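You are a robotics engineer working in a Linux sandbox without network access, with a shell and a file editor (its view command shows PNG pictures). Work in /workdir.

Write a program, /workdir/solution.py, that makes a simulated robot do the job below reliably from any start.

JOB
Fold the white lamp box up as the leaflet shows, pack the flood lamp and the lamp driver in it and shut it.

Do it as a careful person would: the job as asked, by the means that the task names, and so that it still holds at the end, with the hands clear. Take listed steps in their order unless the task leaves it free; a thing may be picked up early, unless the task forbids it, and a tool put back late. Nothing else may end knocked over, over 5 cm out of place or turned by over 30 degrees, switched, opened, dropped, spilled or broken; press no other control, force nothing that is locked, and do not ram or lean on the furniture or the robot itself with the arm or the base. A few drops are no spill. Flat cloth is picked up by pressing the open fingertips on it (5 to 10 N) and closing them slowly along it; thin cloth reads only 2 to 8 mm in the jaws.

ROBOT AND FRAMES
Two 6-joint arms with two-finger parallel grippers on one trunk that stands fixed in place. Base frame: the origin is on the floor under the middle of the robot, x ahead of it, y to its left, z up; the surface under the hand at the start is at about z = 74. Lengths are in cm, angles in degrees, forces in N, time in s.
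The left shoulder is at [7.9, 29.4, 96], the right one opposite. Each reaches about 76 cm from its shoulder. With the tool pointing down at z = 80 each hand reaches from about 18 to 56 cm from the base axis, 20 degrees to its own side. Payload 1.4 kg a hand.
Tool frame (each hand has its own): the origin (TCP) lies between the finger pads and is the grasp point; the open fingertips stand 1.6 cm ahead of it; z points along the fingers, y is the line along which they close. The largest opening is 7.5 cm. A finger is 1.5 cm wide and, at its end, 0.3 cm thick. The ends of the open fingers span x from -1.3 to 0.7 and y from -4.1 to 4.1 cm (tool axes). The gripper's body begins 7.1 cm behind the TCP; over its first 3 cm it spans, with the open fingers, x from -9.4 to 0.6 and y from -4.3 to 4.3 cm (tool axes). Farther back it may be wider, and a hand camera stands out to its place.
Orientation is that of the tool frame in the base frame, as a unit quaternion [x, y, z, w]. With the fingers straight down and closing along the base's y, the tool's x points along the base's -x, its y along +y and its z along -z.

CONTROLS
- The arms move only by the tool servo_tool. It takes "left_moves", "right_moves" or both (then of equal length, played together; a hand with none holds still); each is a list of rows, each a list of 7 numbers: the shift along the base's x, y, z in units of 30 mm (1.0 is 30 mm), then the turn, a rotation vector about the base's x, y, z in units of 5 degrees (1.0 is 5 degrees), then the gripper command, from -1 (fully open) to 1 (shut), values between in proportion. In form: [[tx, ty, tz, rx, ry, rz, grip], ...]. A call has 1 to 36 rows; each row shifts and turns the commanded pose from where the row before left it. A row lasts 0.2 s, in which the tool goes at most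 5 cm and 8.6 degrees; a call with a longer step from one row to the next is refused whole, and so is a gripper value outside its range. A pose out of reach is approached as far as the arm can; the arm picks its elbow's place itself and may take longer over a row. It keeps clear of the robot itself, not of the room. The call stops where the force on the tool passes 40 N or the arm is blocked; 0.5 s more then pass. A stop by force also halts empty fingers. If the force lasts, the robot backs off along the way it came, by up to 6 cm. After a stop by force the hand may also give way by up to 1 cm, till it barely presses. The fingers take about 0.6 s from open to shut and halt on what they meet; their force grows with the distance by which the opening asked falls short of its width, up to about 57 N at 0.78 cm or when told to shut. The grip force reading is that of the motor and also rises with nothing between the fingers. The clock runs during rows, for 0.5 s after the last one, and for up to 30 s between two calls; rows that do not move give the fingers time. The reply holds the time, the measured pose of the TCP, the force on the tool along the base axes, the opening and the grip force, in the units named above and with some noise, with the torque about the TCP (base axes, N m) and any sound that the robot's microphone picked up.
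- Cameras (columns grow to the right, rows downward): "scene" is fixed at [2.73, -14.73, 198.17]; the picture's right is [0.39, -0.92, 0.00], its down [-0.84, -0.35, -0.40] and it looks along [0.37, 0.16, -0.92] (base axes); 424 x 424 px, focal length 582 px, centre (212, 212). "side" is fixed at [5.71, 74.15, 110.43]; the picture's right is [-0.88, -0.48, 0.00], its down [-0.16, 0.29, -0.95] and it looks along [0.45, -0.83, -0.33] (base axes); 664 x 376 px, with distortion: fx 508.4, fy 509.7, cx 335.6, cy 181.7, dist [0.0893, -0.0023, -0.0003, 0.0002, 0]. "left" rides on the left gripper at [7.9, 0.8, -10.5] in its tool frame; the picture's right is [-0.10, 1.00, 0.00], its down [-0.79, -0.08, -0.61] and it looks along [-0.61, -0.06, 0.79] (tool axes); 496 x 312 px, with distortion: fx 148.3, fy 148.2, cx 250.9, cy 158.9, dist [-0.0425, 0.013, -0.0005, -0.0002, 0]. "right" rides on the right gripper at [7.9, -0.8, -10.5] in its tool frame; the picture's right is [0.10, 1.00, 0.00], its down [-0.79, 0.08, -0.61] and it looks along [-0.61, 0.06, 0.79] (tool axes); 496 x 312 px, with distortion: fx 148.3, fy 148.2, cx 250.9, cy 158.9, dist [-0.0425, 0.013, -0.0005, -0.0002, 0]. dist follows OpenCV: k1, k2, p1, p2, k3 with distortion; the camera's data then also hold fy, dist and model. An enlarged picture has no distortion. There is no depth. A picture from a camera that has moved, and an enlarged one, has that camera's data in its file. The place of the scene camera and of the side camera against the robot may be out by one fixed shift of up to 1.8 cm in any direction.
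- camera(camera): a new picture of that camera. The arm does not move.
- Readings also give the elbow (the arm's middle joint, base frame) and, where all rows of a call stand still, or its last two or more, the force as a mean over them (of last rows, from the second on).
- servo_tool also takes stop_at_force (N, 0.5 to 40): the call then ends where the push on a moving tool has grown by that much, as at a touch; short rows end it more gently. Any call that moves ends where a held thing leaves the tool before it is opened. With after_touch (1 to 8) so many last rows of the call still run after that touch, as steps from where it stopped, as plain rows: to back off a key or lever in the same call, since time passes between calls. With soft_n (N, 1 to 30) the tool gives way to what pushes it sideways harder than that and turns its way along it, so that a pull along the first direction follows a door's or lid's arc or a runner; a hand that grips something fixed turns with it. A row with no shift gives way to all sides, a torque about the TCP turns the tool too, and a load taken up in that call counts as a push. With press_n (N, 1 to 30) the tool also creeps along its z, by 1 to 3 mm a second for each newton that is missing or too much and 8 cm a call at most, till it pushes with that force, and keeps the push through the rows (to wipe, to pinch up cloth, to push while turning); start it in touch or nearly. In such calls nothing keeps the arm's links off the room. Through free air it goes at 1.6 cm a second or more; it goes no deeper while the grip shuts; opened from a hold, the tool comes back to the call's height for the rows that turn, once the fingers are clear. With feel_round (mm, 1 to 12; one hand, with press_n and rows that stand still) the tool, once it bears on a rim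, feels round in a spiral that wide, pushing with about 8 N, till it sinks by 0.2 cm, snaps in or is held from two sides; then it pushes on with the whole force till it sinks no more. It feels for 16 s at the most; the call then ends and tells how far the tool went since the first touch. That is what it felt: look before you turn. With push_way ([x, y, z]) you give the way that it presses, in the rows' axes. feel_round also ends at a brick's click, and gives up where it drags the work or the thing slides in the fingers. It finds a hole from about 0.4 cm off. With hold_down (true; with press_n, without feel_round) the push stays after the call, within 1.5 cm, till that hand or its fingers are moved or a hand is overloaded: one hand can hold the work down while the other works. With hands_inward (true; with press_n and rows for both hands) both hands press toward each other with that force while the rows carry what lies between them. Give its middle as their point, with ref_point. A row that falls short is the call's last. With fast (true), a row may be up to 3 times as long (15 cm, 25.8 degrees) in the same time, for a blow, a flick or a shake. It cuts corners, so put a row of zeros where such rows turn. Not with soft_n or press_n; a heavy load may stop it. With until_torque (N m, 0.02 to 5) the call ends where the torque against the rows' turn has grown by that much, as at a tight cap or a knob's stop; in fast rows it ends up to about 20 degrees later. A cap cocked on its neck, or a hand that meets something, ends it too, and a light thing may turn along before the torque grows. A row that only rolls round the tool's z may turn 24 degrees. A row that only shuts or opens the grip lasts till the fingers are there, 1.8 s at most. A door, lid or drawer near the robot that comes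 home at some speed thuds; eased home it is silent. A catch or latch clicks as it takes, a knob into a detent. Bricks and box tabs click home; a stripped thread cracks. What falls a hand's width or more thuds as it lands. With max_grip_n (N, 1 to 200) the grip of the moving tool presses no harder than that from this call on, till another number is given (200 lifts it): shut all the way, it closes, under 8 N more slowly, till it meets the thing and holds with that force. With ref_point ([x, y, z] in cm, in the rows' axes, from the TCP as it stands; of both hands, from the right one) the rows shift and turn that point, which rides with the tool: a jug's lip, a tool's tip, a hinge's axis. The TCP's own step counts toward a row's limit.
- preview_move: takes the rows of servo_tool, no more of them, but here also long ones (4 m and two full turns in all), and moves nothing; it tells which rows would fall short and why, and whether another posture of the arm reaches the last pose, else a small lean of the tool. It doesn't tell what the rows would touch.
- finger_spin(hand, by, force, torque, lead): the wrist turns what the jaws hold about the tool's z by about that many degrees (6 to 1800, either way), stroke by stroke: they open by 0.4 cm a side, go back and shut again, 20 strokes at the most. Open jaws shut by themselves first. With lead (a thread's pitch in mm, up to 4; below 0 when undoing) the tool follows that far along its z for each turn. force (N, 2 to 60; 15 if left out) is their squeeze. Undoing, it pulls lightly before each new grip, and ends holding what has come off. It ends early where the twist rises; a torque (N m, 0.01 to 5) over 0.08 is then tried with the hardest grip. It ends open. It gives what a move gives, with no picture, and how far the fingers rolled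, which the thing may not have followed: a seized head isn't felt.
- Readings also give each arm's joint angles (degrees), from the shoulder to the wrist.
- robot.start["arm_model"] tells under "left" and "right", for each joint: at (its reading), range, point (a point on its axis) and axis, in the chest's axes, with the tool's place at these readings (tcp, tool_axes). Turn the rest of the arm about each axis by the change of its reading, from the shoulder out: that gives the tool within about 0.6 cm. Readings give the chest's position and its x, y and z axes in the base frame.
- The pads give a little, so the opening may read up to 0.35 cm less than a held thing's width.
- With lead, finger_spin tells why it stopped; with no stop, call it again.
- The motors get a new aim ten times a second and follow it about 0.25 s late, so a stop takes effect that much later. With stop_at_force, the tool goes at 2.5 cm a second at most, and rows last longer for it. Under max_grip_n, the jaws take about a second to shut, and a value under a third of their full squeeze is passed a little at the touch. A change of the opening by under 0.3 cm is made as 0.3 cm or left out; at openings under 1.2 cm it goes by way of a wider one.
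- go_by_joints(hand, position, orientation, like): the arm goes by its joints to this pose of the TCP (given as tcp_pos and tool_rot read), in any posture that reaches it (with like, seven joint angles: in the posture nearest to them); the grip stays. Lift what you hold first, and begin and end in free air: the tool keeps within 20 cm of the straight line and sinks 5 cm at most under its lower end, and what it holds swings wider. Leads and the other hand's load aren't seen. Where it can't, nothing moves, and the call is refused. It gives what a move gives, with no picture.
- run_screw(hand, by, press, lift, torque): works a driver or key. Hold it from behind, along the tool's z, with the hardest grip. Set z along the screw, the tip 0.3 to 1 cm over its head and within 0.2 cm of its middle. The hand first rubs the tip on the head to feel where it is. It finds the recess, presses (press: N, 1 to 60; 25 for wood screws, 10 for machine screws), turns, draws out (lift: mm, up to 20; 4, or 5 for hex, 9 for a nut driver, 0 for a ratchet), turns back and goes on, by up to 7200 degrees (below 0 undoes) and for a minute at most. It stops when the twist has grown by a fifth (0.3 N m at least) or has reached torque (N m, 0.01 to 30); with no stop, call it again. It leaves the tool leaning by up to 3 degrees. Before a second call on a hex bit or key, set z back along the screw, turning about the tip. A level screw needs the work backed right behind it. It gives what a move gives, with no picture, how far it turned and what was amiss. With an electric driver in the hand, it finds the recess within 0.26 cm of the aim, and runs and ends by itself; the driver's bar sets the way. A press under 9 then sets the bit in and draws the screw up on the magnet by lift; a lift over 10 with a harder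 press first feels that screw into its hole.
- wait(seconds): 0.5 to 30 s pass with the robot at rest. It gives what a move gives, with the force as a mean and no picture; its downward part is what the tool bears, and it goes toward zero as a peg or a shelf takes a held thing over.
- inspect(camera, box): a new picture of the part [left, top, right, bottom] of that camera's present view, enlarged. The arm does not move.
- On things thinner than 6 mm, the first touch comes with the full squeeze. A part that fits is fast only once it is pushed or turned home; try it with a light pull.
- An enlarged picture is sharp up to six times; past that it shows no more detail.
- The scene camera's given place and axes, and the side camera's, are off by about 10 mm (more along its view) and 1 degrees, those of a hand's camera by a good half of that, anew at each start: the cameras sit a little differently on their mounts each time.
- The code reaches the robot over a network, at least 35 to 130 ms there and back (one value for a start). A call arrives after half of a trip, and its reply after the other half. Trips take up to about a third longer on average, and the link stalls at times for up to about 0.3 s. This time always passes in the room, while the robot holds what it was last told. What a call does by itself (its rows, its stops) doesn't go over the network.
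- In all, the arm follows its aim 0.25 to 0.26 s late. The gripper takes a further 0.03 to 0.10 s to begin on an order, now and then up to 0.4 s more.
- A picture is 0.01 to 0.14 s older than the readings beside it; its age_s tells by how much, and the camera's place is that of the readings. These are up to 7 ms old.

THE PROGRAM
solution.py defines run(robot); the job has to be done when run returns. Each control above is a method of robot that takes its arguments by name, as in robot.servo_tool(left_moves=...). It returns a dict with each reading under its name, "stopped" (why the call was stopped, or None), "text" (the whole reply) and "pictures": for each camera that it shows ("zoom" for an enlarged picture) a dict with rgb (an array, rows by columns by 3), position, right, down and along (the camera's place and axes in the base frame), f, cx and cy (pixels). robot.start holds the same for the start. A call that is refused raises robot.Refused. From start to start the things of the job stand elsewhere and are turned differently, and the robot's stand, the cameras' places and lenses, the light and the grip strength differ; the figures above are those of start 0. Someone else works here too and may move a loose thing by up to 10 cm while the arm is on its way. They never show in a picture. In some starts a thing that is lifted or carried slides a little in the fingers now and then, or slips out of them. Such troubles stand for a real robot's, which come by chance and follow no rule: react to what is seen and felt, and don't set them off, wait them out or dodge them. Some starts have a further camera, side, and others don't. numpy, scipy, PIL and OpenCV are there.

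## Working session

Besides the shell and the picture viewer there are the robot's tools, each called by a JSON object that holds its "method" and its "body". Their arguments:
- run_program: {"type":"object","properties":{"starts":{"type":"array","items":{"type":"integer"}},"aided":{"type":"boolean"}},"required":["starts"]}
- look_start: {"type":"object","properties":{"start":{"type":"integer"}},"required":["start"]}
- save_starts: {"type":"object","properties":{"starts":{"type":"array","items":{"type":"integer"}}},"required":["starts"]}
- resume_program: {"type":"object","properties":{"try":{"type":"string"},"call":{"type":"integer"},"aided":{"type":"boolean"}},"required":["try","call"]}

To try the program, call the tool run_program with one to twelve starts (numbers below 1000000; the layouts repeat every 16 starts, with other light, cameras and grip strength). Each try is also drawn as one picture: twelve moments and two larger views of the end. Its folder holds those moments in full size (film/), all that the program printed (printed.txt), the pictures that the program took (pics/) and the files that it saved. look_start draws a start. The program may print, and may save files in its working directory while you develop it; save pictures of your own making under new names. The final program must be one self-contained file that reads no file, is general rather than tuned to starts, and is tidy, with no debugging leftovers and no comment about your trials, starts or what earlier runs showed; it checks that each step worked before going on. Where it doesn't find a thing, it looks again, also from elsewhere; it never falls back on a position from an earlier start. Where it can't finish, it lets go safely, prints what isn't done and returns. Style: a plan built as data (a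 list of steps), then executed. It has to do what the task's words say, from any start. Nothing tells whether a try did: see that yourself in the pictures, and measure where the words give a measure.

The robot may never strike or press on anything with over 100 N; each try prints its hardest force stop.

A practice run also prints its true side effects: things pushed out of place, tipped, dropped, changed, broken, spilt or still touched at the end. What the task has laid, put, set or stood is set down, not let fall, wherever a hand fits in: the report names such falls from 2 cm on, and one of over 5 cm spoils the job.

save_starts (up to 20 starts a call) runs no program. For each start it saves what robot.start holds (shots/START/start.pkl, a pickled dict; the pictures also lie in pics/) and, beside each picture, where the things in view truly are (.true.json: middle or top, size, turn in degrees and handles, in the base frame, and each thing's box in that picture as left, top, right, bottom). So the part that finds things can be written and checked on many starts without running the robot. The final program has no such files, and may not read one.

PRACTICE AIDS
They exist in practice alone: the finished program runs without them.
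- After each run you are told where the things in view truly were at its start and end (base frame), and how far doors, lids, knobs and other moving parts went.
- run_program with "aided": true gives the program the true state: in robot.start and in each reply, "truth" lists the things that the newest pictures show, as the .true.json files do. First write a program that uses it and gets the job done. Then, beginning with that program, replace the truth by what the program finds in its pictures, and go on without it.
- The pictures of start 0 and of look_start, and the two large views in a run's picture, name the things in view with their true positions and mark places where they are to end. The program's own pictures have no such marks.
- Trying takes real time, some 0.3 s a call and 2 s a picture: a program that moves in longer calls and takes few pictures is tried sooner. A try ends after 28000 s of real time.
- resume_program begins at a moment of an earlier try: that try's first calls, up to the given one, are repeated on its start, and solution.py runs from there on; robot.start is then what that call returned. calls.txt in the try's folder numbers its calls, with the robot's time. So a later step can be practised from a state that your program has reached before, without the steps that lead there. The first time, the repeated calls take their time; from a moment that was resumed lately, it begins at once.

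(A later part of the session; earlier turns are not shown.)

```bash
cd /workdir && cat src/g_fold.py src/h_shut.py
```

```text
def between(first, last, spacing=15):
    return np.linspace(first, last, int(abs(last - first) / spacing) + 2)


def outside(angle, radius):
    """Where a fingertip touches the outside of a panel folded by this angle: across from its crease, and above."""
    return radius * cos(angle) + FINGER_HALF * sin(angle), radius * sin(angle) - FINGER_HALF * cos(angle)


def press_down(job, side, frame, x, y, ahead, out, other):
    """One hand comes down on the card and keeps it pressed on the table, while the other goes to its own start."""
    job.go({side: [(x, y, 9, 0, ahead, out), (x, y, 1, 0, ahead, out)], -side: [other]}, frame)
    job.go({side: [(x, y, CARD, 0, ahead, out, 0, (0, 0, -force)) for force in (0, 15)]}, frame, step=0.45)


def flick(job, side, frame, x, edge, radius, ahead=0):
    """A fingertip pushes against a flat panel's cut edge and carries it up by friction."""
    def pose(y, z, push=0, press=0):
        return x, y, z, 0, ahead * np.clip((z - 2) / 2.5, 0, 1), -5, 0, (0, -push, -press)
    y = edge + FINGER_HALF
    job.go({side: [pose(y + 1, 2), pose(y + 1, 1)]}, frame)
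    job.go({side: [pose(y + 1, 0), pose(y + 1, 0, 0, 5), pose(y, 0, 10, 5)]}, frame, step=0.45)
    z = frame.from_base(job.arms[side].pose().tip)[2]
    way = [pose(y, z, 10, press) for press in (3.5, 2, 0.5, -1)]
    way += [pose(y + radius * (cos(angle) - 1), z + radius * sin(angle), push) for angle, push in ((10, 10), (20, 10), (30, 10), (45, 9), (62, 5))]
    job.go({side: way + [pose(y - 0.85 * radius, 0.8 * radius, 1)]}, frame, step=2)
    job.go({side: [pose(y - 0.5 * radius, 0.95 * radius), (x, y + 2, 5, 0, ahead / 2, 30)]}, frame)


def hoist(job, side, frame, x, ahead, crease, edge, angle):
    """Pinches the raised end of a row of panels, swings the row up about its first crease, drawn taut, and lets it back."""
    def pose(at, pull, gap=0.0, beyond=0.0):
        radius = edge - crease - 1.8 + beyond
        return (x, crease + radius * cos(at), radius * sin(at), 0, ahead * min(at / 50, 1), np.interp(at, (10, 100), (45, 0)), gap,
                (0, pull * cos(at), pull * sin(at)))
    job.go({side: [(x, edge + 0.6, 5.1, 0, 0, 45, 4), (x, edge - 2.2, 2.3, 0, 0, 45, 4)]}, frame, step=2)
    job.go({side: [(x, edge - 2.2, 2.3, 0, 0, 45, gap) for gap in (3, 2, 1, 0, 0, 0)]}, frame)
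    job.go({side: [pose(at, 5) for at in between(20, angle, 10)] + [pose(angle, 5)] + [pose(at, 3) for at in between(angle, 55, 20)]}, frame, step=2.5)
    job.go({side: [pose(55, 0, 3)] * 3 + [pose(55, 0, 3, 4)]}, frame)


def crosswise(job):
    """The side on which the lid lies, and a frame with the left hand's +y or the right hand's -y toward its end of the blank."""
    side = LEFT if wrap(job.box.yaw) > 0 else RIGHT
    return side, job.box.moved(0, 0, -90 * side)


def wall_arc(x, first, last, force, leans):
    """A fingertip on the outside of the front or back wall takes it from one angle to another."""
    way = []
    for angle in between(first, last):
        across, z = outside(angle, 4.2)
        slant = np.interp(angle, (0, 90, 120), (150, 60, 30))
        way.append((x, HALF_WIDTH + across, z, 0, 0, np.interp(angle, (40, 90, 130), leans), 0, (0, -force * sin(slant), -force * cos(slant))))
    return way


def lift_back(job):
    side, frame = crosswise(job)
    press_down(job, -side, frame, 0, -1.5, 0, 32, (0, 29, 9))
    for _ in range(5):
        if job.angles['tuck'] + job.angles['lid'] + job.angles['back'] > 15:
            break
        flick(job, side, frame, 0, 26.85, 5.6)
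        job.see()
    hoist(job, side, frame, 0, -20, HALF_WIDTH, 26.85, 106)
    job.go({-side: [(0, -1.5, 1, 0, 0, 32), (0, 8, 9, 0, 0, 25)]}, frame)
    job.see()


def fold_front_and_back(job):
    lid_side, frame = crosswise(job)
    side = -lid_side
    job.go({lid_side: [(0, 12, 23, 0, -20, 30), (0, 3, 19, 0, -15, 20)], side: [(2.5, 15, 9)]}, frame)
    press_down(job, lid_side, frame, 0.5, 1.5, 0, 20, (2.5, 15, 9))
    for _ in range(5):
        if job.angles['front'] > 20:
            break
        flick(job, side, frame, 2.5, 11.27, HEIGHT)
        job.see()
    leans = (50, 35, 45)
    job.go({side: [(0, 13, 3, 0, 0, 45)] + wall_arc(0, 12, 90, 1, leans) + wall_arc(0, 100, 145, 4, leans)}, frame, step=2)
    across, z = outside(152, 4.2)
    job.go({side: [(0, HALF_WIDTH + across, z, 0, 0, out, 0, (0, 0, -force)) for out, force in ((45, 8), (58, 14))]}, frame, step=0.6)
    job.go({lid_side: [(0.5, 1.5, 1, 0, 0, 20), (0, 3, 12, 0, -10, 20), (0, 8, 22, 0, -20, 35), (0, 22, 23, 0, -15, 45), (0, 27, 14, 0, 0, 45), (0, 23, 5, 0, 0, 55), (0, 13, 3, 0, 0, 55)]}, frame)
    leans = (55, 42, 30)
    job.go({lid_side: wall_arc(0, 40, 90, 1, leans) + wall_arc(0, 100, 138, 4, leans)}, frame, step=1.5)
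    job.go({side: [(0, HALF_WIDTH + across, z, 0, 0, 58)] + wall_arc(0, 140, 70, 0, (65, 65, 62)) + [(0, 14, 4, 0, 0, 60), (0, 22, 10, 0, 0, 30)]}, frame, step=2)
    job.go({lid_side: [(0, HALF_WIDTH + across, z, 0, 0, 30, 0, (0, -1, -force)) for force in (6, 15)]}, frame, step=0.6)
    job.robot.wait(seconds=10)
    job.go({lid_side: wall_arc(0, 150, 70, 0, leans) + [(0, 15, 5, 0, 0, 45), (0, 22, 12, 0, 0, 10)]}, frame, step=1.5)
    job.see()


def turn_box(job):
    """The hand on the lid's side takes the front wall and turns the box till the lid is away from the robot."""
    side, frame = crosswise(job)
    start, goal = job.box, job.work_place()

    def pose(box, z, gap):
        return box.pose(side, -HALF_WIDTH - 0.2, 2.8, z, -90, 0, 22, gap)
    job.go({side: [(-4, 20, 25, 0, -25, 15), (-5, -2, 25, 0, -25, 0, 6), pose(start, 13, 6), pose(start, 8, 6)], -side: [job.stand_by(-side)]}, frame)
    job.go({side: [pose(start, 4, gap) for gap in (6, 4, 2, 1, 0, 0)]}, step=1.5)
    route = [Frame(*(start.origin + (goal.origin - start.origin) * share ** 2)[:2], wrap(start.yaw) * (1 - share)) for share in np.linspace(0, 1, 10)]
    job.go({side: [pose(box, 4, 0) for box in route] + [pose(goal, 4, gap) for gap in (0, 2, 4, 4)] + [pose(goal, 9, 4)]}, step=2, swing=5)
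    job.go({side: [(-6, 16, 13, -30, -10, 15)]}, goal)
    job.box = goal
    job.see()


EAR_POSTURES = {'back': ((25, 7, 47), (20, -12, 55), (25, -44, 40), (22, -48, 33)),
                'front': ((66, -20, 33), (65, -12, 32), (64, -5, 31), (62, 5, 30))}
EAR_OVERFOLD = {'back': 158, 'front': 148}
WALL_SIGN = {'back': 1, 'front': -1}
HOLD_BY_FRONT, HOLD_CLEAR = (-2.2, 3.4, 0, -22, 17), (-0.5, 3.9, -85, -14, 27)
ROW = ('outer', 'top', 'inner')


def way_in(hold):
    """From above the box down to just over its floor, along the fingers."""
    x, y, yaw, ahead, out = hold
    return [(x + back * sin(ahead), y + across * sin(out) - 0.3, z, yaw, ahead, out) for z, back, across in ((13, 5, 4), (5, 2, 0), (1, 0, 0))]


def hold_floor(job, side, hold):
    """A fingertip pins the floor."""
    job.go({side: way_in(hold), -side: [(-3, 22, 13, 0, -25, 15)]})
    job.go({side: [(*hold[:2], CARD, *hold[2:], 0, (0, 0, -force)) for force in (0, 15)]}, step=0.45)
    job.see()


def leave_floor(job, side, hold):
    job.go({side: way_in(hold)[::-1]})


def fold_ear(job, side, wall):
    """A fingertip takes an ear far round its upright crease, and lets it spring back."""
    name, sign = f'{NAME[side]} {wall} ear', WALL_SIGN[wall]

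    def pose(angle, force=0.0, radius=3.2, off=0.0):
        angles = {**job.angles, f'left {wall} ear': angle, wall: np.interp(angle, (90, 150), (job.angles[wall], min(job.angles[wall], 62)))}
        tip = on_panel(angles, f'left {wall} ear', (sign * (HALF_WIDTH + np.interp(angle, (90, 150), (2.6, 2.1))), EAR_HINGE + radius, -0.35 - off))
        low = max(2.9 - tip[2], 0) * (angle < 90)
        tip += vec(sign * cos(angles[wall]) / sin(angles[wall]), 0, 1) * low
        posture = [np.interp(angle, (0, 45, 90, 150), values) for values in zip(*EAR_POSTURES[wall])]
        return (*tip, *posture, 0, (-sign * force * cos(angle), -force * sin(angle), 0))
    start = min(job.angles[name], 90)
    entry = pose(start, 0, 7, 1.5)
    job.go({side: [(entry[0], max(entry[1], 16), 8, entry[3], min(entry[4], -3), entry[5]), entry, pose(start, 0, 3.2, 1.2)]})
    last = EAR_OVERFOLD[wall]
    job.go({side: [pose(angle, np.interp(angle, (0, 150), (1, 2.5))) for angle in between(start, last)] + [pose(last, 2.5)] * 14}, step=1.2)
    job.go({side: [pose(angle) for angle in between(last - 8, 70, 20)] + [(pose(70)[0], 15, 6, *pose(70)[3:])]}, step=2)
    job.see()


def right_front(job, side):
    """Pushes the front wall upright, from outside, near its end."""
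    posture = (66, -25, 40)

    def pose(angle, y, force=0.0):
        across, z = outside(angle, 3.6)
        return -HALF_WIDTH - across - 0.3, y, z, *posture, 0, (force, 0, 0)
    start = job.angles['front'] - 22
    job.go({side: [(-9, 20, 10, *posture), pose(start, 13), pose(start, 6.8)]})
    job.go({side: [pose(angle, 6.8, 1.5) for angle in between(start, 95)] + [pose(95, 6.8, 1.5)] * 3}, step=1)
    job.go({side: [pose(60, 6.8), pose(60, 13), (-7, 20, 12, 30, -25, 30)]}, step=2.5)
    job.see()


def right_back(job, side):
    """Pushes the back wall upright, from outside, reaching in under the lid's wing."""
    def pose(angle, y, force=0.0):
        across, z = outside(angle, 3.6)
        return HALF_WIDTH + across + 0.3, y, z + (y - 7) * 0.3, 0, 4, 67, 0, (-force, 0, 0)
    start = job.angles['back'] - 22
    job.go({side: [(3, 21, 11, 0, -15, 45), pose(start, 16), pose(start, 12), pose(start, 7)]})
    job.go({side: [pose(angle, 7, 1.5) for angle in between(start, 104)] + [pose(104, 7, 1.5)] * 8}, step=1)
    job.go({side: [pose(66, 7), pose(66, 12), pose(66, 16), (3, 22, 10, 0, -10, 40)]}, step=2.5)
    job.see()


def jaws(job, side, stages):
    """Poses of a hand that closes across a side wall. A stage: the upper fingertip's y and z, opening, outward lean and push."""
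    def pose(y, z, gap, out, push=0, press=0):
        place = job.box.pose(side, -1.7, y + gap / 2 * cos(out), z - gap / 2 * sin(out), gap=gap, push=(0, -push, -press))
        return place._replace(axes=job.box.axes @ turn(-side * out) @ turn(y=-26) @ DOWN)
    return {side: [pose(*stage) for stage in stages]}


def flick_side(job, side):
    """Lifts the inner wall's end off the table."""
    for _ in range(5):
        if job.angles[f'{NAME[side]} inner'] > 22:
            break
        flick(job, side, job.box, -2.5, 21.3, 6, -20)
        job.see()


def lift_side(job, side):
    hoist(job, side, job.box, -2, -24, HALF_LENGTH, 21.3, 92)
    job.see()


def crease_top(job, side):
    """The shut fingers take the row of side panels upright by the inner wall, and then iron its narrow top flat."""
    arc = [(HALF_LENGTH + radius * cos(angle), radius * sin(angle), 0, 65) for angle, radius in ((45, 8.1), (60, 8.2), (75, 8.3), (90, 8.5))]
    job.go(jaws(job, side, ((22, 10, 0, 45), (20, 5.5, 0, 60), (15.5, 4.3, 0, 64))))
    job.go(jaws(job, side, arc + [(6.9, 8.2, 0, 65), (6.6, 7, 0, 65)]), step=1.2)
    job.go(jaws(job, side, ((6.6, 6.4, 0, 65, 2, 3), (6.6, 6.1, 0, 65, 6, 21))), step=0.5)
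    job.robot.wait(seconds=4)
    job.see()
    job.go(jaws(job, side, ((6.6, 6.1, 0, 65, 1, 2), (7.6, 7.6, 0, 65), (11, 9, 0, 65))), step=1.5)


def roll_side(job, side):
    """The lower fingertip backs the outer wall, while the upper one rolls the inner wall down over the ears."""
    job.go(jaws(job, side, ((12, 9.5, 6, 62), (9, 8.4, 6, 62), (6.2, 7.4, 5.6, 60))), step=1.5)
    job.go(jaws(job, side, ((4.9, 7.4, 5.7, 47), (4.9, 6.5, 5, 42), (5, 5.3, 4.3, 34), (5.3, 4.2, 3.6, 22), (5.8, 3.3, 2.9, 12),
                            (6.4, 2.8, 2.3, 4), (7.2, 2.8, 1.5, 0))), step=0.6, swing=4)
    job.go(jaws(job, side, [(8, 3, 0.7, 0)] * 3))


def lock_side(job, side):
    """Pinches the rolled wall and pushes it down till its tab clicks into the floor's slot."""
    job.go(jaws(job, side, [(8.35, 3, 0, 0)] * 4), max_grip_n=15)
    for force in (16, 21, 26):
        job.go(jaws(job, side, [(8.35, 3, 0, 0, 0, force)] * 2), step=0.4)
        if 'click' in job.arms.reading['text']:
            break
    job.robot.wait(seconds=3)
    job.go(jaws(job, side, [(8.35, 2.6, 0, 0, 0, 13)]), step=1)
    job.see()


def leave_wall(job, side):
    job.go(jaws(job, side, [(6.85, 2.6, 3, 0, 0, 3), (6.85, 2.6, 3, 0), (6.85, 2.8, 3, 0)]), max_grip_n=200)
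    job.go({side: [(-4.5, 8.35, 9, 0, -26, 0, 3), (-3, 19, 13, 0, -25, 15)]}, step=2)
    job.see()
PACKING_LEAN = -35
PACKED_AT = {LAMP: (0.2, 2.3), DRIVER: (0.2, 3.6)}


def pack(job, name):
    side = LEFT if job.items[name].frame.y > 0 else RIGHT
    width = job.pick(side, name, PACKING_LEAN)
    x, y = PACKED_AT[name]

    def pose(x, y, z, gap):
        return x, y, z, 0, PACKING_LEAN, 0, gap
    lifted = job.arms[side].aim
    job.go({side: [lifted._replace(tip=lifted.tip + vec(0, 0, 7)), pose(x - 1, 17, 10, 0), pose(x - 0.5, y, 9, 0)]}, step=2.5, carrying=True)
    job.go({side: [pose(x, y, 3, 0)]}, step=1.5, carrying=True)
    job.go({side: [pose(x, y, 1.1, 0)] * 2}, step=0.5, carrying=True)
    job.go({side: [pose(x, y, 1.1, width + 0.8)] * 4 + [pose(x - 0.3, y, 4, width + 0.8)]}, step=1.0, max_grip_n=200)
    job.go({side: [pose(x - 2, y, 10, width + 0.8), job.stand_by(side)]})
    job.see()


LID_X, LID_HINGE, WING_LEAN = HALF_WIDTH, HEIGHT + 0.1, 75


def across_lid(side, stages):
    """Poses of a hand that reaches in from the side and closes across the upright lid.

    A stage: how far the front and the rear pad are before the lid, and the fingertips' y and z.
    """
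    return {side: [(LID_X - (front + rear) / 2, y, z, -90, 0, WING_LEAN, front - rear) for front, rear, y, z in stages]}


BESIDE_LID = (2, 21, 15, -80, 0, 55)


def hold_lid(job, side):
    """Pinches the lid across its flat wing."""
    job.go({side: [BESIDE_LID] + across_lid(side, [(2, -2, 16, 12)])[side], -side: [BESIDE_LID]})
    job.go(across_lid(side, [(2, -2, 6.2, 10)]), step=2)
    job.go(across_lid(side, [(0, 0, 6.2, 10)] * 5), max_grip_n=20)
    job.see()


def leave_lid(job, side):
    job.go(across_lid(side, [(1.5, -1.5, 6.2, 10)] * 3 + [(1.5, -1.5, 15.5, 11)]), step=2.5, max_grip_n=200)


def hold_front(job, side):
    """Pinches the front wall."""
    def pose(z, gap):
        return -HALF_WIDTH, 4 + (z - 4.5) * 0.5, z, -90, 0, 32, gap
    job.go({side: [(-5, 16, 15, -90, 0, 40, 3.5), pose(9, 3.5)]})
    job.go({side: [pose(4.5, 3.5)]}, step=2)
    job.go({side: [pose(4.5, 0)] * 5}, max_grip_n=20)


def leave_front(job, side):
    job.go({side: [(-HALF_WIDTH, y, z, -90, 0, 32, 3) for y, z in ((4, 4.5), (4, 4.5), (4, 4.5), (7, 10))] + [(-5, 20, 15, -70, 0, 40, 3)]}, max_grip_n=200)


def fold_wing(job, side):
    """The front fingertip sweeps a wing round till it nearly lies on the lid, which the rear finger backs."""
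    def stage(angle):
        radius = np.interp(angle, (45, 150), (3.4, 2.6))
        front = radius * sin(angle) + np.interp(angle, (0, 90, 180), (-0.6, 0, 0.2))
        rear = min(front, np.interp(angle, (120, 150), (-1.3, -0.2)))
        return front, rear, WING_HINGE + radius * cos(angle) + np.interp(angle, (0, 90, 180), (0, 0.45, 0)), 9.8
    job.go(across_lid(side, [(-2.5, -2.5, 15.5, 10.5)]), step=2.5)
    job.go(across_lid(side, [(-2.5, -2.5, 11.2, 9.8)]), step=1)
    job.go(across_lid(side, [stage(angle) for angle in between(0, WING_OVERFOLD)] + [stage(WING_OVERFOLD)] * 8), step=0.8)
    job.see()
    job.go(across_lid(side, [stage(angle) for angle in between(WING_OVERFOLD, 70)] + [(3.2, -1.2, 16, 12)]), step=1.5)
    job.see()


WING_OVERFOLD = 165


def fold_tuck(job, side):
    """Sweeps the tuck flap forward and down, with the rear finger behind the lid."""
    def pose(angle):
        front = 3.4 * sin(angle) - np.interp(angle, (0, 90), (0.6, 0))
        rear = min(front, -1.0)
        return LID_X - (front + rear) / 2, 1, LID_HINGE + LID_DEPTH + 3.4 * cos(angle) + 0.4 * sin(angle), -90, 0, 35, front - rear
    start = pose(-20)
    job.go({side: [(5, 18, 19, -90, 0, 50), (7.5, 11, 21, -90, 0, 38), start]})
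    job.go({side: [pose(angle) for angle in between(0, 120)] + [pose(120)] * 5}, step=0.8)
    job.see()
    job.go({side: [pose(angle) for angle in between(120, 45)] + [(3.5, 3, 23, -90, 0, 35, 3), (3, 17, 21, -90, 0, 45, 3)]}, step=2)
    job.see()


def way_of(angle):
    """The direction of a panel that is turned this far from upright toward the front."""
    return vec(-sin(angle), 0, cos(angle))


def lid_edge(lid):
    return vec(LID_X, 0, LID_HINGE) + LID_DEPTH * way_of(lid)


def over_lid(job, side, lid, front, pitch, slack, press=0):
    """A hand that straddles the lid's edge, with its front fingertip at this place and the rear one slack behind the lid."""
    gap = min(((lid_edge(lid) - front) @ way_of(lid - 90) + CARD / 2 + slack) / cos(lid + pitch), WIDEST)
    axes = turn(y=pitch) @ turn(-side * 35) @ turn(z=-90 * side) @ DOWN
    return Pose(job.box.to_base(front + way_of(-90 - pitch) * gap / 2 + 0.3 * way_of(-pitch)), job.box.axes @ axes, gap, vec(0, 0, -press))


def shut_lid(job, side):
    """The front fingertip steers the tuck flap in behind the front wall, and the rear one takes the lid down."""
    def steer(lid, tuck, pitch, slack):
        return over_lid(job, side, lid, lid_edge(lid) + 4.5 * way_of(lid + tuck) + 0.15 * way_of(lid + tuck - 90), pitch, slack)
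    lid, tuck = job.angles['lid'] + job.angles['back'] - 90, job.angles['tuck']
    start = steer(lid, tuck - 20, 0, 1.4)
    job.go({side: [(3, 17, 21, -90, 0, 45, 4), start._replace(tip=start.tip + job.box.axes @ vec(0, 5 * side, 3)), start]})
    way = [steer(lid, angle, 0, 1.4) for angle in between(tuck - 10, 108)]
    way += [steer(*stage) for stage in ((lid + 4, 112, 0, 0.9), (15, 110, 0, 0.4), (25, 108, 0, 0.4), (35, 110, -8, 0.4), (45, 116, -18, 0.6), (54, 118, -26, 0.6))]
    way += [over_lid(job, side, lid, vec(x, 0, z), -30, slack) for lid, x, z, slack in ((62, -3.7, 7, 0.3), (70, -4.6, 7.4, 0))]
    job.go({side: way}, step=0.6)
    job.see()
    job.go({side: [over_lid(job, side, lid, vec(x, 0, z), -30, 0, press) for lid, x, z, press in
                   ((76, -6.2, 7, 0), (83, -6.8, 5.4, 0), (90, -7, 3.9, 0), (90, -7, 3.9, 5))]}, step=0.6)
    job.robot.wait(seconds=3)
    job.see()
    down = job.arms[side].aim._replace(push=np.zeros(3))
    job.go({side: [down, down._replace(tip=down.tip + job.box.axes @ vec(-1, 3 * side, 7)), BESIDE_LID]}, step=1.5)
    job.see()
```

```bash
cd /workdir && cat dev/rep.py dev/h.py dev/tools.py dev/e27.py
```

```text
"""Offline replica (development only)."""
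import mujoco, numpy as np, cv2, sys
from PIL import Image
from scipy.spatial import ConvexHull
exec(open('/workdir/dev/base.py').read() + open('/workdir/dev/kin.py').read())
T = 0.2
def f(v, k=0.01): return ' '.join(f'{x * k:.6f}' for x in np.ravel(v))
def arc(c, r, a0, a1, n=5): return [(c[0] + r * np.cos(a), c[1] + r * np.sin(a)) for a in np.radians(np.linspace(a0, a1, n))]
def rect(u0, u1, v0, v1): return [(u0, v0), (u1, v0), (u1, v1), (u0, v1)]
PAN = {'box': (None, None, None, [rect(-7.92, 7.92, -5.1, 5.1)] + [rect(*sorted((k * a, k * b)), c, d) for k in (1, -1) for a, b, c, d in ((7.92, 8.55, -5.1, -1.05), (7.92, 8.55, 1.05, 5.1), (8.26, 8.55, -1.05, 1.05))], 0),
       'front wall': ('box', (0, -5.1), (-1, 0), [rect(-8.33, 8.33, -11.3, -5.1)], 16.7),
       'back wall': ('box', (0, 5.1), (1, 0), [rect(-8.33, 8.33, 5.1, 11.3)], 16.7),
       'lid': ('back wall', (0, 11.3), (1, 0), [rect(-7.75, 7.75, 11.3, 21.23)], 15.5),
       'tuck flap': ('lid', (0, 21.23), (1, 0), [[(-7.33, 21.23), (7.33, 21.23)] + arc((5.03, 24.55), 2.3, 0, 90) + arc((-5.03, 24.55), 2.3, 90, 180)], 14.7)}
for nm, s in (('left', -1), ('right', 1)):
    M = lambda P, t=1: [(s * u, t * v) for u, v in P]
    ear = [(8.36, 5.3), (12.6, 5.3), (13.05, 5.7), (13.05, 9.6), (10.45, 11.0), (8.36, 11.15)]
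    PAN[nm + ' front ear'] = ('front wall', (s * 8.338, 0), (0, -s), [M(ear, -1)], 5.85)
    PAN[nm + ' back ear'] = ('back wall', (s * 8.338, 0), (0, -s), [M(ear)], 5.85)
    PAN[nm + ' outer wall'] = ('box', (s * 8.58, 0), (0, -s), [M(rect(8.58, 14.77, -5.2, 5.2))], 10.4)
    PAN[nm + ' wall top'] = (nm + ' outer wall', (s * 14.77, 0), (0, -s), [M(rect(14.77, 15.26, -4.9, 4.9))], 9.8)
    PAN[nm + ' inner wall'] = (nm + ' wall top', (s * 15.26, 0), (0, -s), [M([(15.26, -4.9), (21.3, -4.65), (21.3, 4.65), (15.26, 4.9)]), M(rect(21.2, 21.5, -.9, .9))], 9.8)
    PAN[nm + ' lid wing'] = ('lid', (s * 7.75, 0), (0, -s), [M([(7.75, 11.5), (9.2, 11.8), (10.5, 12.6), (12.1, 14.1), (12.98, 15.8), (12.98, 19.05), (7.75, 20.9)])], 9.4)
FING = [(1.6, -0.5, 0.27), (-1, -3.1, 0.7), (-2.6, -5.2, 1.3), (-4.3, -9.0, 2.0), (-5.6, -9.8, 2.4)]
def xml(P):
    meshes = []; 
    def mesh(V):
        meshes.append(f'<mesh name="m{len(meshes)}" vertex="{f(V)}"/>'); return f'm{len(meshes) - 1}'
    def panel(n):
        par, pv, ax, polys, L = PAN[n]
        if par is None: o = f'<body name="box" pos="{f([P["x"], P["y"], 74 + T / 2])}" euler="0 0 {P["yaw"]}"><freejoint name="box"/>'
        else: o = f'<body name="{n}"><joint name="{n}" pos="{f([*pv, 0])}" axis="{ax[0]} {ax[1]} 0" range="{P["lo"]} {P["hi"]}" stiffness="1"  solreffriction="0.004 1" solimpfriction="0.9999 0.9999 0.001" damping="{P["damp"] * L / 10}" armature="{P["arm"]}"/>'
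        for j, Q in enumerate(polys): o += f'<geom name="{n}{"." * j}" class="card" mesh="{mesh([(u, v, z) for u, v in Q for z in (-T / 2, T / 2)])}"/>'
        for h, k in (('left', -1), ('right', 1)):
            if n == 'box': o += f'<site name="{h}slot" pos="{f((k * 8.09, 0, .3))}"/>'
            if n == h + ' inner wall': o += f'<site name="{h}tab" pos="{f((k * 21.15, 0, 0))}"/>'
        return o + ''.join(panel(k) for k in PAN if PAN[k][0] == n) + '</body>'
    def arm(h):
        s = SIDE[h]; fr = [0.4, 1.3, 0.9, 0.22, 0.18, 0.2]; am = [.032, .032, .032, .0018, .0018, .0018]; kd = [5, 5, 5, 1.5, 1.5, 1.5]; kp = [80, 80, 80, 10, 10, 10]
        J = lambda i, ax, ref=0: f'<joint name="{h}{i}" axis="{ax}" ref="{ref}" frictionloss="{fr[i] * P["fric"]}" armature="{am[i]}" damping="{kd[i]}" stiffness="{kp[i]}" solreffriction="0.004 1" solimpfriction="0.99 0.999 0.001"/>'
        B = lambda n, p: f'<body name="{h}{n}" pos="{f(p)}" gravcomp="1">'
        o = B('a', (6, 30 * s, 96)) + J(0, f'0 0 {-s}') + '<geom class="arm" type="cylinder" size=".035 .03" mass=".2"/>'
        o += B('b', (2, 0, 0)) + J(1, '0 1 0') + '<geom class="arm" type="capsule" fromto="0 0 0 0 0 .264" size=".035" mass="1.3"/>'
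        o += B('c', (0, 0, 26.4)) + J(2, '0 1 0') + f'<geom class="arm" type="capsule" fromto="0 0 0 {f(ry(-13.76) @ A(0, 0, 25.22))}" size=".033" mass=".9"/>'
        o += B('d', ry(-13.76) @ A(0, 0, 25.22)) + J(3, '0 1 0') + '<geom class="arm" type="capsule" fromto="0 0 0 -.04 0 .07" size=".03" mass=".45"/>'
        o += B('e', (0, 0, 7.4)) + J(4, f'{-s} 0 0', 90) + '<geom class="arm" type="cylinder" pos="0 0 .005" size=".03 .035" mass=".35"/>'
        o += B('f', (0, 0, 0)) + J(5, f'0 0 {-s}') + '<geom class="arm" type="cylinder" pos="0 0 .06" size=".029 .025" mass=".4"/>'
        o += B('tool', (4.36, 0, 16.64)) + f'<geom name="{h} body" class="arm" type="box" pos="{f((-4.4, 0, -8.1))}" size="{f((5, 4.3, 1))}" mass=".2"/>'
        o += f'<geom name="{h} stalk" class="arm" type="capsule" fromto="{f((-2, 0, -12.4, 8, .8 * s, -12))}" size=".005" mass=".01"/><geom name="{h} cam" class="arm" type="box" pos="{f((8.9, .8 * s, -11.8))}" euler="0 -37.7 0" size=".012 .012 .012" mass=".03"/>'
        for k in (1, -1):
            o += B(f'fin{k}', (0, 0, 0)) + f'<joint name="{h}g{k}" type="slide" axis="0 {k} 0" range="0 .0375" armature=".5" damping="150" solreflimit="0.004 1"/>'
            for i, (a, b) in enumerate(zip(FING, FING[1:])):
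                o += f'<geom name="{h} finger{k}.{i}" class="fin" mass=".015" mesh="{mesh([(x, k * y, z) for z, x0, t in (a, b) for x in (x0, .6) for y in (0, t)])}"/>'
            o += f'<geom name="{h} slide{k}" class="fin" type="box" mass=".01" pos="{f((-4.4, k * 1.2, -6.3))}" size="{f((5, 1.2, .7))}"/></body>'
        return o + '</body>' * 7
    W = panel('box'); arms = ''
    for h, bit in (('left', 2), ('right', 4)): arms += arm(h).replace('class="arm"', f'class="arm" contype="{bit}" conaffinity="{7 - bit}"').replace('class="fin"', f'class="fin" contype="{bit}" conaffinity="{7 - bit}"')
    items = ''.join(f'<body name="{n}" pos="{f((*P[n][:2], 74 + z[2] / 2))}" euler="0 0 {P[n][2]}"><freejoint name="{n}"/><geom name="{n}" type="box" size="{f(A(*z) / 2)}" mass="{m}" rgba="{c}" friction=".6"/></body>' for n, z, m, c in (('flood lamp', (5.6, 5, 2.4), .08, '.8 .7 .1 1'), ('lamp driver', (7, 3.2, 1.8), .05, '.3 .4 .8 1')))
    return f'''<mujoco><option timestep="0.002" integrator="implicitfast" cone="elliptic" impratio="{P["imp"]}"><flag multiccd="enable"/></option>
<default><geom solref="0.004 1" solimp="0.95 0.99 0.001"/><default class="card"><geom type="mesh" solimp="{P["ci"]} {1 - (1 - P["ci"]) / 5} 0.001" density="{P["dens"]}" friction="{P["mu"]}" rgba=".95 .95 .9 1"/></default>
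<default class="arm"><geom rgba=".4 .4 .45 1" friction=".5"/></default><default class="fin"><geom type="mesh" rgba=".6 .35 .3 1" friction="{P["muf"]}"/></default></default>
<asset>{"".join(meshes)}</asset><worldbody><geom name="table" type="plane" pos="0 0 .74" size="1 1 .1" friction="{P["mut"]}" rgba=".1 .4 .3 1"/>
<geom name="platform" type="box" pos="0 0 .86" size=".15 .42 .03" contype="0" conaffinity="6" rgba=".3 .3 .3 1" group="3"/>{W}{items}{arms}</worldbody>
<equality>{"".join(f'<connect name="{h}lock" site1="{h}tab" site2="{h}slot" active="false" solref="0.02 1"/>' for h in SIDE)}{"".join(f'<joint joint1="{h}g1" joint2="{h}g-1" solref="0.004 1"/>' for h in SIDE)}</equality>
<actuator>{"".join(f'<position name="{h}{k}" joint="{h}g{k}" kp="14000" forcerange="-57 57"/>' for h in SIDE for k in (1, -1))}</actuator></mujoco>'''
DEF = dict(x=33, y=0, yaw=-90, my=.35, kb=1.35, ci=.99, rev=25, ey=16, keep=.55, lock=.15, damp=0.002, arm=2e-5, dens=250, mu=0.8, mut=1.0, muf=1.0, imp=10, fric=1.0, lo=-90, hi=178, err=0.0, seed=0, angles={})
DEF['flood lamp'] = (30, 32, 10); DEF['lamp driver'] = (30, -32, 20)
class Refused(Exception): pass
class Robot:
    Refused = Refused
    def __init__(s, **kw):
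        s.P = P = {**DEF, **kw}; s.m = m = mujoco.MjModel.from_xml_string(xml(P)); s.d = d = mujoco.MjData(m); s.rng = np.random.default_rng(P['seed'])
        s.qa = {h: [m.joint(f'{h}{i}').qposadr[0] for i in range(6)] for h in SIDE}; s.dof = {h: [m.joint(f'{h}{i}').dofadr[0] for i in range(6)] for h in SIDE}; s.names = [n for n in PAN if n != 'box']
        s.ca = np.array([m.joint(n).qposadr[0] for n in s.names]); s.ey = np.radians(P['ey']); s.top = np.full(len(s.ca), s.ey); s.extra = np.zeros(len(s.ca)); s.cj = [m.joint(n).id for n in s.names]; s.my = np.array([P['my'] * PAN[n][4] / 100 * (P['kb'] if 'top' in n else 1) for n in s.names]); m.jnt_stiffness[s.cj] = s.my / s.ey
        s.off = {h: s.rng.normal(size=6) * P['err'] * A(.2, .2, .3, .5, .5, .8) for h in SIDE}
        s.cmd = {}; s.aim = {}; s.q = {}; s.g = {h: -1. for h in SIDE}; s.hits = {}; s.frames = []; s.fmax = 0; s.rec = 0; s.locked = set()
        for h in SIDE:
            s.cmd[h] = (A(32, 20 * SIDE[h], 95), DOWN.copy()); s.aim[h] = ik(h, *s.cmd[h])[0]; s.q[h] = [s.aim[h].copy() for _ in range(3)]
            d.qpos[s.qa[h]] = m.qpos_spring[s.qa[h]] = np.radians(s.aim[h] + s.off[h])
            for k in (1, -1): d.joint(f'{h}g{k}').qpos = d.actuator(f'{h}{k}').ctrl = .0375
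        for n, a in P['angles'].items():
            d.joint(n).qpos = np.radians(a); ref = a * .9 - np.sign(a); m.qpos_spring[m.joint(n).qposadr[0]] = np.radians(ref); s.top[s.names.index(n)] = np.radians(max(ref, 0) / P['keep'] + P['ey'])
        s.ref = m.qpos_spring[s.ca].copy(); s.z = d.qpos[s.ca] - .015 * np.sign(d.qpos[s.ca]); m.qpos_spring[s.ca] = d.qpos[s.ca]
        mujoco.mj_forward(m, d); s.start = s.reply()
    def tick(s, n):
        m, d, P = s.m, s.d, s.P
        for _ in range(n):
            for h in SIDE:
                Q = s.q[h]; Q[0] += (s.aim[h] - Q[0]) * .2; Q[1] += (Q[0] - Q[1]) * .2
                m.qpos_spring[s.qa[h]] = np.radians(Q[1] + s.off[h]); dof = s.dof[h]; KP = A(80, 80, 80, 10, 10, 10)
                load = -d.qfrc_gravcomp[dof] - KP * (m.qpos_spring[s.qa[h]] - d.qpos[s.qa[h]]) * .8
                m.dof_frictionloss[dof] = (KP * np.radians([.3, .14, .23, .85, .75, .72]) + .18 * abs(load)) * (1 + (P['fric'] - 1) / 2)
                for k in (1, -1): d.actuator(f'{h}{k}').ctrl = (1 - s.g[h]) / 2 * .0375 - .004 * (s.g[h] > .99)
            for _ in range(2):
                mujoco.mj_step(m, d, 4)
                q = d.qpos[s.ca]; e = s.ey; s.top = np.maximum(s.top, q); cap = P['keep'] * (s.top - e); s.extra = np.maximum(s.extra, s.extra + ((P['keep'] + .07) * (q - e) - cap - s.extra) * .008 / 5); cap = cap + s.extra
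                s.ref = np.minimum(np.clip(s.ref, q - .1, q + np.radians(P['rev'])), cap); s.z = np.clip(s.z, q - .015, q + .015); k, kf = s.my / (s.top - cap), s.my / 8 / .015; m.jnt_stiffness[s.cj] = k + kf; m.qpos_spring[s.ca] = (k * s.ref + kf * s.z) / (k + kf)
            for h, k in (('left', -1), ('right', 1)):
                b, w = d.body('box'), d.body(h + ' inner wall'); tab = (w.xpos + w.xmat.reshape(3, 3) @ A(k * .2115, 0, 0) - b.xpos) @ b.xmat.reshape(3, 3) * 100
                if h not in s.locked and abs(tab[0] - k * 8.09) < .2 and tab[2] < .35: s.locked.add(h); s.heard = 'heard: click'
            for i in range(d.ncon):
                a, b = (m.geom(g).name.rstrip('.') for g in d.contact.geom[i])
                if a.split(' ')[0] in SIDE and a not in PAN or b.split(' ')[0] in SIDE and b not in PAN or not a or not b: s.hits[tuple(sorted((a or 'arm', b or 'arm')))] = 1
            if s.rec and int(d.time / s.rec) != int((d.time - .016) / s.rec): s.snap()
    def servo_tool(s, left_moves=None, right_moves=None, stop_at_force=None, fast=False, max_grip_n=None, **kw):
        for h, r in (('left', left_moves), ('right', right_moves)):
            if r is not None and max_grip_n:
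                for k in (1, -1): s.m.actuator(f'{h}{k}').forcerange = (-min(max_grip_n, 57), 57)
        M = {h: np.array(r, float) for h, r in (('left', left_moves), ('right', right_moves)) if r is not None}; stopped = None; text = ''
        for r in M.values():
            if len(r) > 36 or np.linalg.norm(r[:, :3], axis=1).max() * 3 > 5 * (3 if fast else 1) + 1e-6 or np.linalg.norm(r[:, 3:6], axis=1).max() * 5 > 8.6 * (3 if fast else 1): raise Refused(str(r))
        for i in range(len(next(iter(M.values())))):
            a = {}
            for h, r in M.items():
                p, R = s.cmd[h]; s.cmd[h] = (p + r[i, :3] * 3, Rot.from_rotvec(r[i, 3:6] * 5, degrees=True).as_matrix() @ R); s.g[h] = r[i, 6]
                q, mg = ik(h, *s.cmd[h]); w = s.cmd[h][0] - s.cmd[h][1] @ A(4.36, 0, 16.64)
                c = s.cmd[h][0] + s.cmd[h][1] @ A(8.8, 0, -12.7)
                if mg < 4 or w[0] < 22.5 and w[2] < 100 or c[0] < 18.5 and c[2] < 89: text = f'LIMIT {h} {q.round()} wrist {w.round()} cam {c.round()}'
                a[h] = (s.aim[h].copy(), np.clip(q, LIMITS[:, 0], LIMITS[:, 1]))
            for k in range(1, 7):
                for h in M: s.aim[h] = a[h][0] + (a[h][1] - a[h][0]) * k / 6
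                s.tick(2)
        s.tick(36); return s.reply(stopped, text)
    def wait(s, seconds): s.tick(int(seconds / .016)); return s.reply()
    def camera(s, camera): s.tick(6); return s.reply()
    def inspect(s, camera, box): return s.camera(camera)
    def angles(s): return dict(zip(s.names, np.degrees(s.d.qpos[s.ca])))
    def reply(s, stopped=None, text=''):
        text += getattr(s, 'heard', ''); s.heard = ''; d = s.d; r = dict(stopped=stopped, text=text, clock=round(d.time, 1), pictures={})
        for h in SIDE:
            q = np.degrees(d.qpos[s.qa[h]]) - s.off[h]; p, R, _ = fk(h, q); F = np.zeros(3); w = np.zeros(6)
            for i in range(d.ncon):
                for sg, g in zip((-1, 1), d.contact.geom[i]):
                    if s.m.body(s.m.geom_bodyid[g]).name.startswith(h) and s.m.geom(g).name.rstrip('.') not in PAN:
                        mujoco.mj_contactForce(s.m, d, i, w); F += sg * d.contact.frame[i].reshape(3, 3).T @ w[:3]
            r.update({h + '_tcp_pos': p, h + '_tool_rot': Rot.from_matrix(R).as_quat(), h + '_wrist_force': F.round(1), h + '_finger_gap': round(d.joint(h + 'g1').qpos[0] * 200, 2), h + '_finger_force': 0, h + '_joint angles': np.insert(q, 2, 0)})
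        r['truth'] = [dict(name='white lamp box ' + n, now=a) for n, a in s.angles().items()]
        for n, k in (('box', 'white lamp box'), ('flood lamp',) * 2, ('lamp driver',) * 2):
            R = d.body(n).xmat.reshape(3, 3); r['truth'].append(dict(name=k, centre=[round(x, 1) for x in d.body(n).xpos * 100], yaw=round(np.degrees(np.arctan2(R[1, 0], R[0, 0])), 1), tilt=round(np.degrees(np.arccos(min(1, R[2, 2]))))))
        return r
    VIEW = dict(az=150, el=25, at=(0, 0, 5), half=20)
    def snap(s, label='', **kw):
        V = {**s.VIEW, **kw}; m, d = s.m, s.d; w, h = 400, 300
        R = rz(V['az']) @ ry(-V['el']); c = d.body('box').xpos * 100 + A(*V['at']); k = w / 2 / V['half']
        Z = np.full((h, w), -1e9); I = np.zeros((h, w, 3)); G = np.full((h, w), -1); I[:] = (.1, .35, .27)
            t = m.geom_type[g]; z = m.geom_size[g]
            if t == 0 or m.geom_group[g] == 3 or m.body(m.geom_bodyid[g]).name[-2:] in ('ta', 'tb', 'tc'): continue
            if t == 7: i = m.geom_dataid[g]; X = m.mesh_vert[m.mesh_vertadr[i]:m.mesh_vertadr[i] + m.mesh_vertnum[i]]
            elif t == 6: X = np.array([(a, b, e) for a in (-1, 1) for b in (-1, 1) for e in (-1, 1)]) * z
            else: X = np.array([(z[0] * np.cos(a), z[0] * np.sin(a), e * z[1]) for a in np.arange(8) * np.pi / 4 for e in (-1, 1)])
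            X = ((X @ d.geom_xmat[g].reshape(3, 3).T + d.geom_xpos[g]) * 100 - c) @ R; H = ConvexHull(X)
            for tri, eq in zip(H.simplices, H.equations):
                if eq[0] < .02: continue
                uv = np.c_[w / 2 + X[tri, 1] * k, h / 2 - X[tri, 2] * k]; mk = np.zeros((h, w), np.uint8); cv2.fillConvexPoly(mk, (uv * 16).astype(np.int32), 1, 8, 4); yy, xx = np.nonzero(mk)
                zz = np.minimum(-(eq[3] + eq[1] * (xx - w / 2) / k + eq[2] * (h / 2 - yy) / k) / eq[0], X[tri, 0].max()); ok = zz > Z[yy, xx]; yy, xx = yy[ok], xx[ok]
                Z[yy, xx] = zz[ok]; G[yy, xx] = g; I[yy, xx] = m.geom_rgba[g, :3] * (.55 + .45 * abs(eq[:3] @ A(.6, -.4, .7)))
        I[1:, 1:][(G[1:, 1:] != G[:-1, 1:]) | (G[1:, 1:] != G[1:, :-1])] *= .5
        im = (I * 255).clip(0, 255).astype(np.uint8); cv2.putText(im, f'{label} {d.time:.1f}', (4, 14), 0, .45, (255, 255, 0)); s.frames.append(im)
    def sheet(s, cols=4, n=16):
        F = s.frames if len(s.frames) <= n else [s.frames[int(i)] for i in np.linspace(0, len(s.frames) - 1, n)]; F = F + [F[0] * 0] * (-len(F) % cols)
        Image.fromarray(np.vstack([np.hstack(F[i:i + cols]) for i in range(0, len(F), cols)])).save('/workdir/pics/m.png')
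"""harness for the replica: exec the src parts, with truth-based seeing"""
import sys, time, os, glob, copy; sys.path.insert(0, '/workdir/dev')
import rep
from rep import Robot
for p in sorted(glob.glob('/workdir/src/*.py')): exec(compile(open(p).read(), p, 'exec'))
np.set_printoptions(precision=1, suppress=True, linewidth=220)
def short(n): return ''.join(w[0] for w in n.split()) if ' ' in n else n
TRUE = {'front wall': 'front', 'back wall': 'back', 'lid': 'lid', 'tuck flap': 'tuck'}
for _n in NAME.values(): TRUE.update({f'{_n} {a}': f'{_n} {b}' for a, b in (('front ear',) * 2, ('back ear',) * 2, ('lid wing', 'wing'), ('outer wall', 'outer'), ('wall top', 'top'), ('inner wall', 'inner'))})
UNTRUE = {v: k for k, v in TRUE.items()}
class Rig(Job):
    def __init__(s, v=1, yaw=0, angles={}, noise=0, snap=0, **kw):
        s.robot = s.r = Robot(yaw=yaw - 90, angles={UNTRUE[k]: a for k, a in angles.items()}, **kw); s.arms = Arms(s.r); s.v, s.noise, s.snap = v, noise, snap; s.items = {}; s.rng = np.random.default_rng(kw.get('seed', 0) + 50); s.see(); s.limits = []
    def true(s):
        b = rep.truth(s.r.reply())['box']; return Frame(*b['centre'][:2], wrap(b['yaw'] + 90)), {TRUE[k]: a for k, a in s.r.angles().items()}, b['tilt']
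    def see(s, *a, **k):
        s.box, s.angles, _ = s.true(); s.box = s.box.moved(*s.rng.normal(size=3) * s.noise * vec(1, 1, 3))
    def work_place(s): return Frame(40.5, 0, 0)
    def state(s):
        b, a, t = s.true(); return f'{b.x:.1f} {b.y:.1f} {b.yaw:.0f} t{t} ' + ' '.join(f'{short(k)}={v:.0f}' for k, v in a.items() if abs(v) > 1.5) + ' ' + ''.join(h[0].upper() for h in s.r.locked)
    def go(s, ways, frame=None, **k):
        s.r.hits = {}; ok = Job.go(s, ways, frame, **k); t = s.arms.reading['text']
        if t: s.limits.append(t)
        if s.snap: s.r.snap(str(len(s.r.frames)))
        if s.v: print(f"{len(s.r.frames) - 1}|{s.r.d.time:.0f}s", *[f"{NAME[side][0]}{s.box.from_base(s.arms[side].pose().tip)}F{s.arms[side].force.round().astype(int)}" for side in ways], s.state(), t,
              sorted({'-'.join(short(x) if x in rep.PAN else x.split('.')[0].replace('left ', 'L').replace('right ', 'R').replace('finger', 'f') for x in k) for k in s.r.hits}) if s.v > 1 else '')
        return ok
VAR = [dict(), dict(mu=1., kb=1.35), dict(my=.5, kb=1.), dict(mu=.4, my=.25), dict(fric=1.4, err=1, seed=1, noise=.25), dict(fric=.7, err=1, seed=2, noise=.25, mu=1.), dict(err=1, seed=3, imp=5, noise=.25, mut=.7), dict(err=1, seed=4, noise=.25, mu=.8)]
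def many(trial, cases):
    from multiprocessing import Pool
    with Pool(2) as p: return p.map(trial, cases, 1)
FAR = {'flood lamp': (30, 42, 0), 'lamp driver': (30, -42, 0)}
class slow:
    def __init__(s, job): s.job = job
    def __enter__(s):
        go = s.job.go
        def each(ways, frame=None, **k):
            for n in range(max(map(len, ways.values()))): ok = go({side: [w[min(n, len(w) - 1)]] for side, w in ways.items()}, frame, **k)
            return ok
        s.job.go = each
    def __exit__(s, *a): del s.job.go
import os, pickle, re, time
np.set_printoptions(precision=1, suppress=True, linewidth=220)
START = int(re.findall(r'start(\d+)', os.getcwd())[-1]) if 'start' in os.getcwd() else 0
def short(n): return ''.join(w[0] for w in n.split()) if ' ' in n else n
TRUE = {'front wall': 'front', 'back wall': 'back', 'lid': 'lid', 'tuck flap': 'tuck'}
for _n in NAME.values(): TRUE.update({f'{_n} {a}': f'{_n} {b}' for a, b in (('front ear',) * 2, ('back ear',) * 2, ('lid wing', 'wing'), ('outer wall', 'outer'), ('wall top', 'top'), ('inner wall', 'inner'))})
class Spy:
    """passes calls on, keeps the truth and a log"""
    def __init__(s, robot):
        s.r, s.start, s.Refused, s.T, s.log, s.n = robot, robot.start, robot.Refused, {}, open('log.txt', 'w'), 0; s.note(robot.start); s.clock = 0
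    def note(s, r):
        t = r.get('truth') or []
        for x in (t['things'] if isinstance(t, dict) else t): s.T[x['name']] = x
        s.clock = r.get('clock', getattr(s, 'clock', 0))
    def __getattr__(s, name):
        def call(**k):
            r = getattr(s.r, name)(**k); s.note(r); s.n += 1
            odd = [l for l in r['text'].split('\n') if l and not l.startswith(('left_', 'right_', 'chest', 'clock', 'stops so far', 'truth')) and 'joints allow' not in l]
            if name in ('servo_tool', 'wait') and (odd or r['stopped']): s.say('  TEXT', (' | '.join(odd) or r['stopped'])[:230])
            return r
        return call
    def say(s, *a): print(f'{s.n}:{s.clock:.0f}s', *a, file=s.log, flush=True)
    def box(s):
        b = s.T.get('white lamp box'); return b and Frame(*b['centre'][:2], wrap(b['yaw'] + 90))
    def angles(s): return {v: s.T['white lamp box ' + k]['now'] for k, v in TRUE.items() if 'white lamp box ' + k in s.T}
    def state(s):
        b = s.box(); return '' if not b else f"box {b.x:.1f} {b.y:.1f} {b.yaw:.0f} t{s.T['white lamp box']['tilt']} " + ' '.join(f'{short(k)}={v:.0f}' for k, v in s.angles().items() if abs(v) > .9)
def tab(robot, name='right'):
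    a = robot.angles(); o, t, i = (a[f'{name} {k}'] for k in ('outer', 'top', 'inner')); d = lambda a: vec(cos(a), sin(a))
    p = vec(8.584, .1) + 6.183 * d(o) + .492 * d(o + t) + 6.237 * d(o + t + i); robot.say(f'   tab {p[0]:.2f} {p[1]:.2f}', o, t, i)
def fr(f): return 'None' if f is None else f'({f.x:.1f},{f.y:.1f},{f.yaw:.1f})'
def watch(job):
    """log every move"""
    move = job.arms.move
    def logged(ways, **k):
        ok = move(ways, **k); F = job.box or BASE
        with open('joints.pkl', 'ab') as f:
            for s in ways: a = job.arms[s]; pickle.dump((job.robot.n, s, a.wanted, a.lead, a.joints, a.aim.push, a.force, ok, a.gap), f)
        job.robot.say(' ', *[f"{NAME[s][0]}{F.from_base(job.arms[s].pose().tip)}e{job.arms[s].pose().tip - job.arms[s].aim.tip}F{job.arms[s].force.round().astype(int)}" for s in ways], job.robot.state()); return ok
    job.arms.move = logged
def keep(view, tag, job):
    d = {k: v for k, v in vars(view).items() if k in ('place', 'axes', 'focal', 'centre', 'lens', 'side', 'joints')}
    pickle.dump(dict(view=d, rgb=view.rgb.astype(np.uint8), clear=view.clear.astype(np.uint8), truth=dict(job.robot.T), box=job.box and (job.box.x, job.box.y, job.box.yaw), angles=dict(getattr(job, 'angles', {}))), open(f'v_{job.robot.n:03d}_{tag}.pkl', 'wb'))
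def prepare(robot):
    robot = Spy(robot); job = Job(robot); watch(job); job.survey(); say = robot.say
    say('blank', fr(job.box), 'true', fr(robot.box()), 'edge', job.table.edge, len(job.eyes.sightings), {short(n): (fr(i.frame), robot.T.get(n, {}).get('centre')) for n, i in job.items.items()})
    goal = job.blank_goal(); say('goal', fr(goal)); job.park(goal); say('parked', [robot.T.get(n, {}).get('centre') for n in SIZE])
    job.place_blank(goal); say('blank', fr(job.box), 'true', fr(robot.box()), len(job.eyes.sightings)); checkpoint(job, 'placed'); return robot, job

class _P(pickle.Pickler):
    def persistent_id(s, o):
        if isinstance(o, Spy): return 'robot'
        if isinstance(o, type) and globals().get(o.__name__) is o and o.__module__ == __name__: return o.__name__
        if isinstance(o, View) or type(o).__name__ == 'function' and o.__name__ == 'logged': return 'none'
def checkpoint(job, tag=''):
    with open(f'cp_{job.robot.n}.pkl', 'wb') as f:
        reading, job.arms.reading = job.arms.reading, None; _P(f).dump((job, job.robot.n, job.robot.T)); job.arms.reading = reading
    job.robot.say('CP', tag, job.robot.state())
def restore(robot, path):
    robot = Spy(robot)
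    class U(pickle.Unpickler):
        def persistent_load(s, k): return robot if k == 'robot' else None if k == 'none' else globals()[k]
    job, robot.n, T = U(open('/workdir/runs/' + path + '.pkl', 'rb')).load(); robot.T = {**T, **robot.T}; vars(job.arms).pop('move', None); watch(job); return robot, job
PICS = False
def true_see(job, *a, **k):
    """stands in for the tracker"""
    r = job.robot
    job.box, job.angles = r.box() or job.box, {**getattr(job, 'angles', {}), **r.angles()}
    if PICS:
        for side in NAME: keep(job.eyes.look(side), NAME[side], job)
    r.say('SEE', r.state())
Job.true_see = true_see
def snap(job, tag='', cam='scene', size=130):
    v = View(job.robot.start['pictures'][cam] if cam in job.robot.start['pictures'] else job.robot.camera(camera=cam)['pictures'][cam]); c = v.project(job.box.to_base([0, 0, 4])); h, w = v.light.shape
    x, y = int(np.clip(c[0] - size, 0, w - 2 * size)), int(np.clip(c[1] - size * .75, 0, h - size * 1.5))
    n = job.robot.n; im = job.robot.r.inspect(camera=cam, box=[x, y, x + 2 * size, y + int(size * 1.5)])['pictures']['zoom']['rgb']; job.robot.n += 1
    cv2.imwrite(f's_{n:03d}_{tag}.png', np.asarray(im)[..., ::-1])
class slow:
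    """with slow(job): every pose is a call of its own"""
    def __init__(s, job, cam=None, size=130): s.job, s.cam, s.size = job, cam, size
    def __enter__(s):
        s.move = move = s.job.arms.move
        def each(ways, **k):
            for n in range(max(map(len, ways.values()))):
                ok = move({side: [w[min(n, len(w) - 1)]] for side, w in ways.items()}, **k)
                if s.cam: snap(s.job, '', s.cam, s.size)
            return ok
        s.job.arms.move = each
    def __exit__(s, *a): s.job.arms.move = s.move
Job.see = true_see
def run(robot):
    robot, g = restore(robot, '038_start0/cp_71'); g.see(); L, R = 1, -1
    hold_floor(g, R, HOLD_BY_FRONT); fold_ear(g, L, 'back'); fold_ear(g, L, 'front'); leave_floor(g, R, HOLD_BY_FRONT); g.go({R: [(-3, 21, 16, 0, -25, 25)]})
    hold_floor(g, L, HOLD_BY_FRONT); fold_ear(g, R, 'back'); fold_ear(g, R, 'front'); leave_floor(g, L, HOLD_BY_FRONT); checkpoint(g, 'ears')
    hold_floor(g, L, HOLD_CLEAR); right_front(g, R); right_back(g, R); checkpoint(g, 'righted'); flick_side(g, R)
    lift_side(g, R); crease_top(g, R); tab(robot); roll_side(g, R); tab(robot); lock_side(g, R); tab(robot)
    leave_floor(g, L, HOLD_CLEAR); g.go({L: [(-3, 21, 16, 0, -25, 25), (-2.5, 24, 7)]}); checkpoint(g, 'right')
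    flick_side(g, L); lift_side(g, L); crease_top(g, L); tab(robot, 'left'); roll_side(g, L); tab(robot, 'left'); lock_side(g, L); tab(robot, 'left'); checkpoint(g, 'left'); leave_wall(g, R); leave_wall(g, L)
    robot.wait(seconds=5); tab(robot); tab(robot, 'left'); checkpoint(g, 'sides')
```

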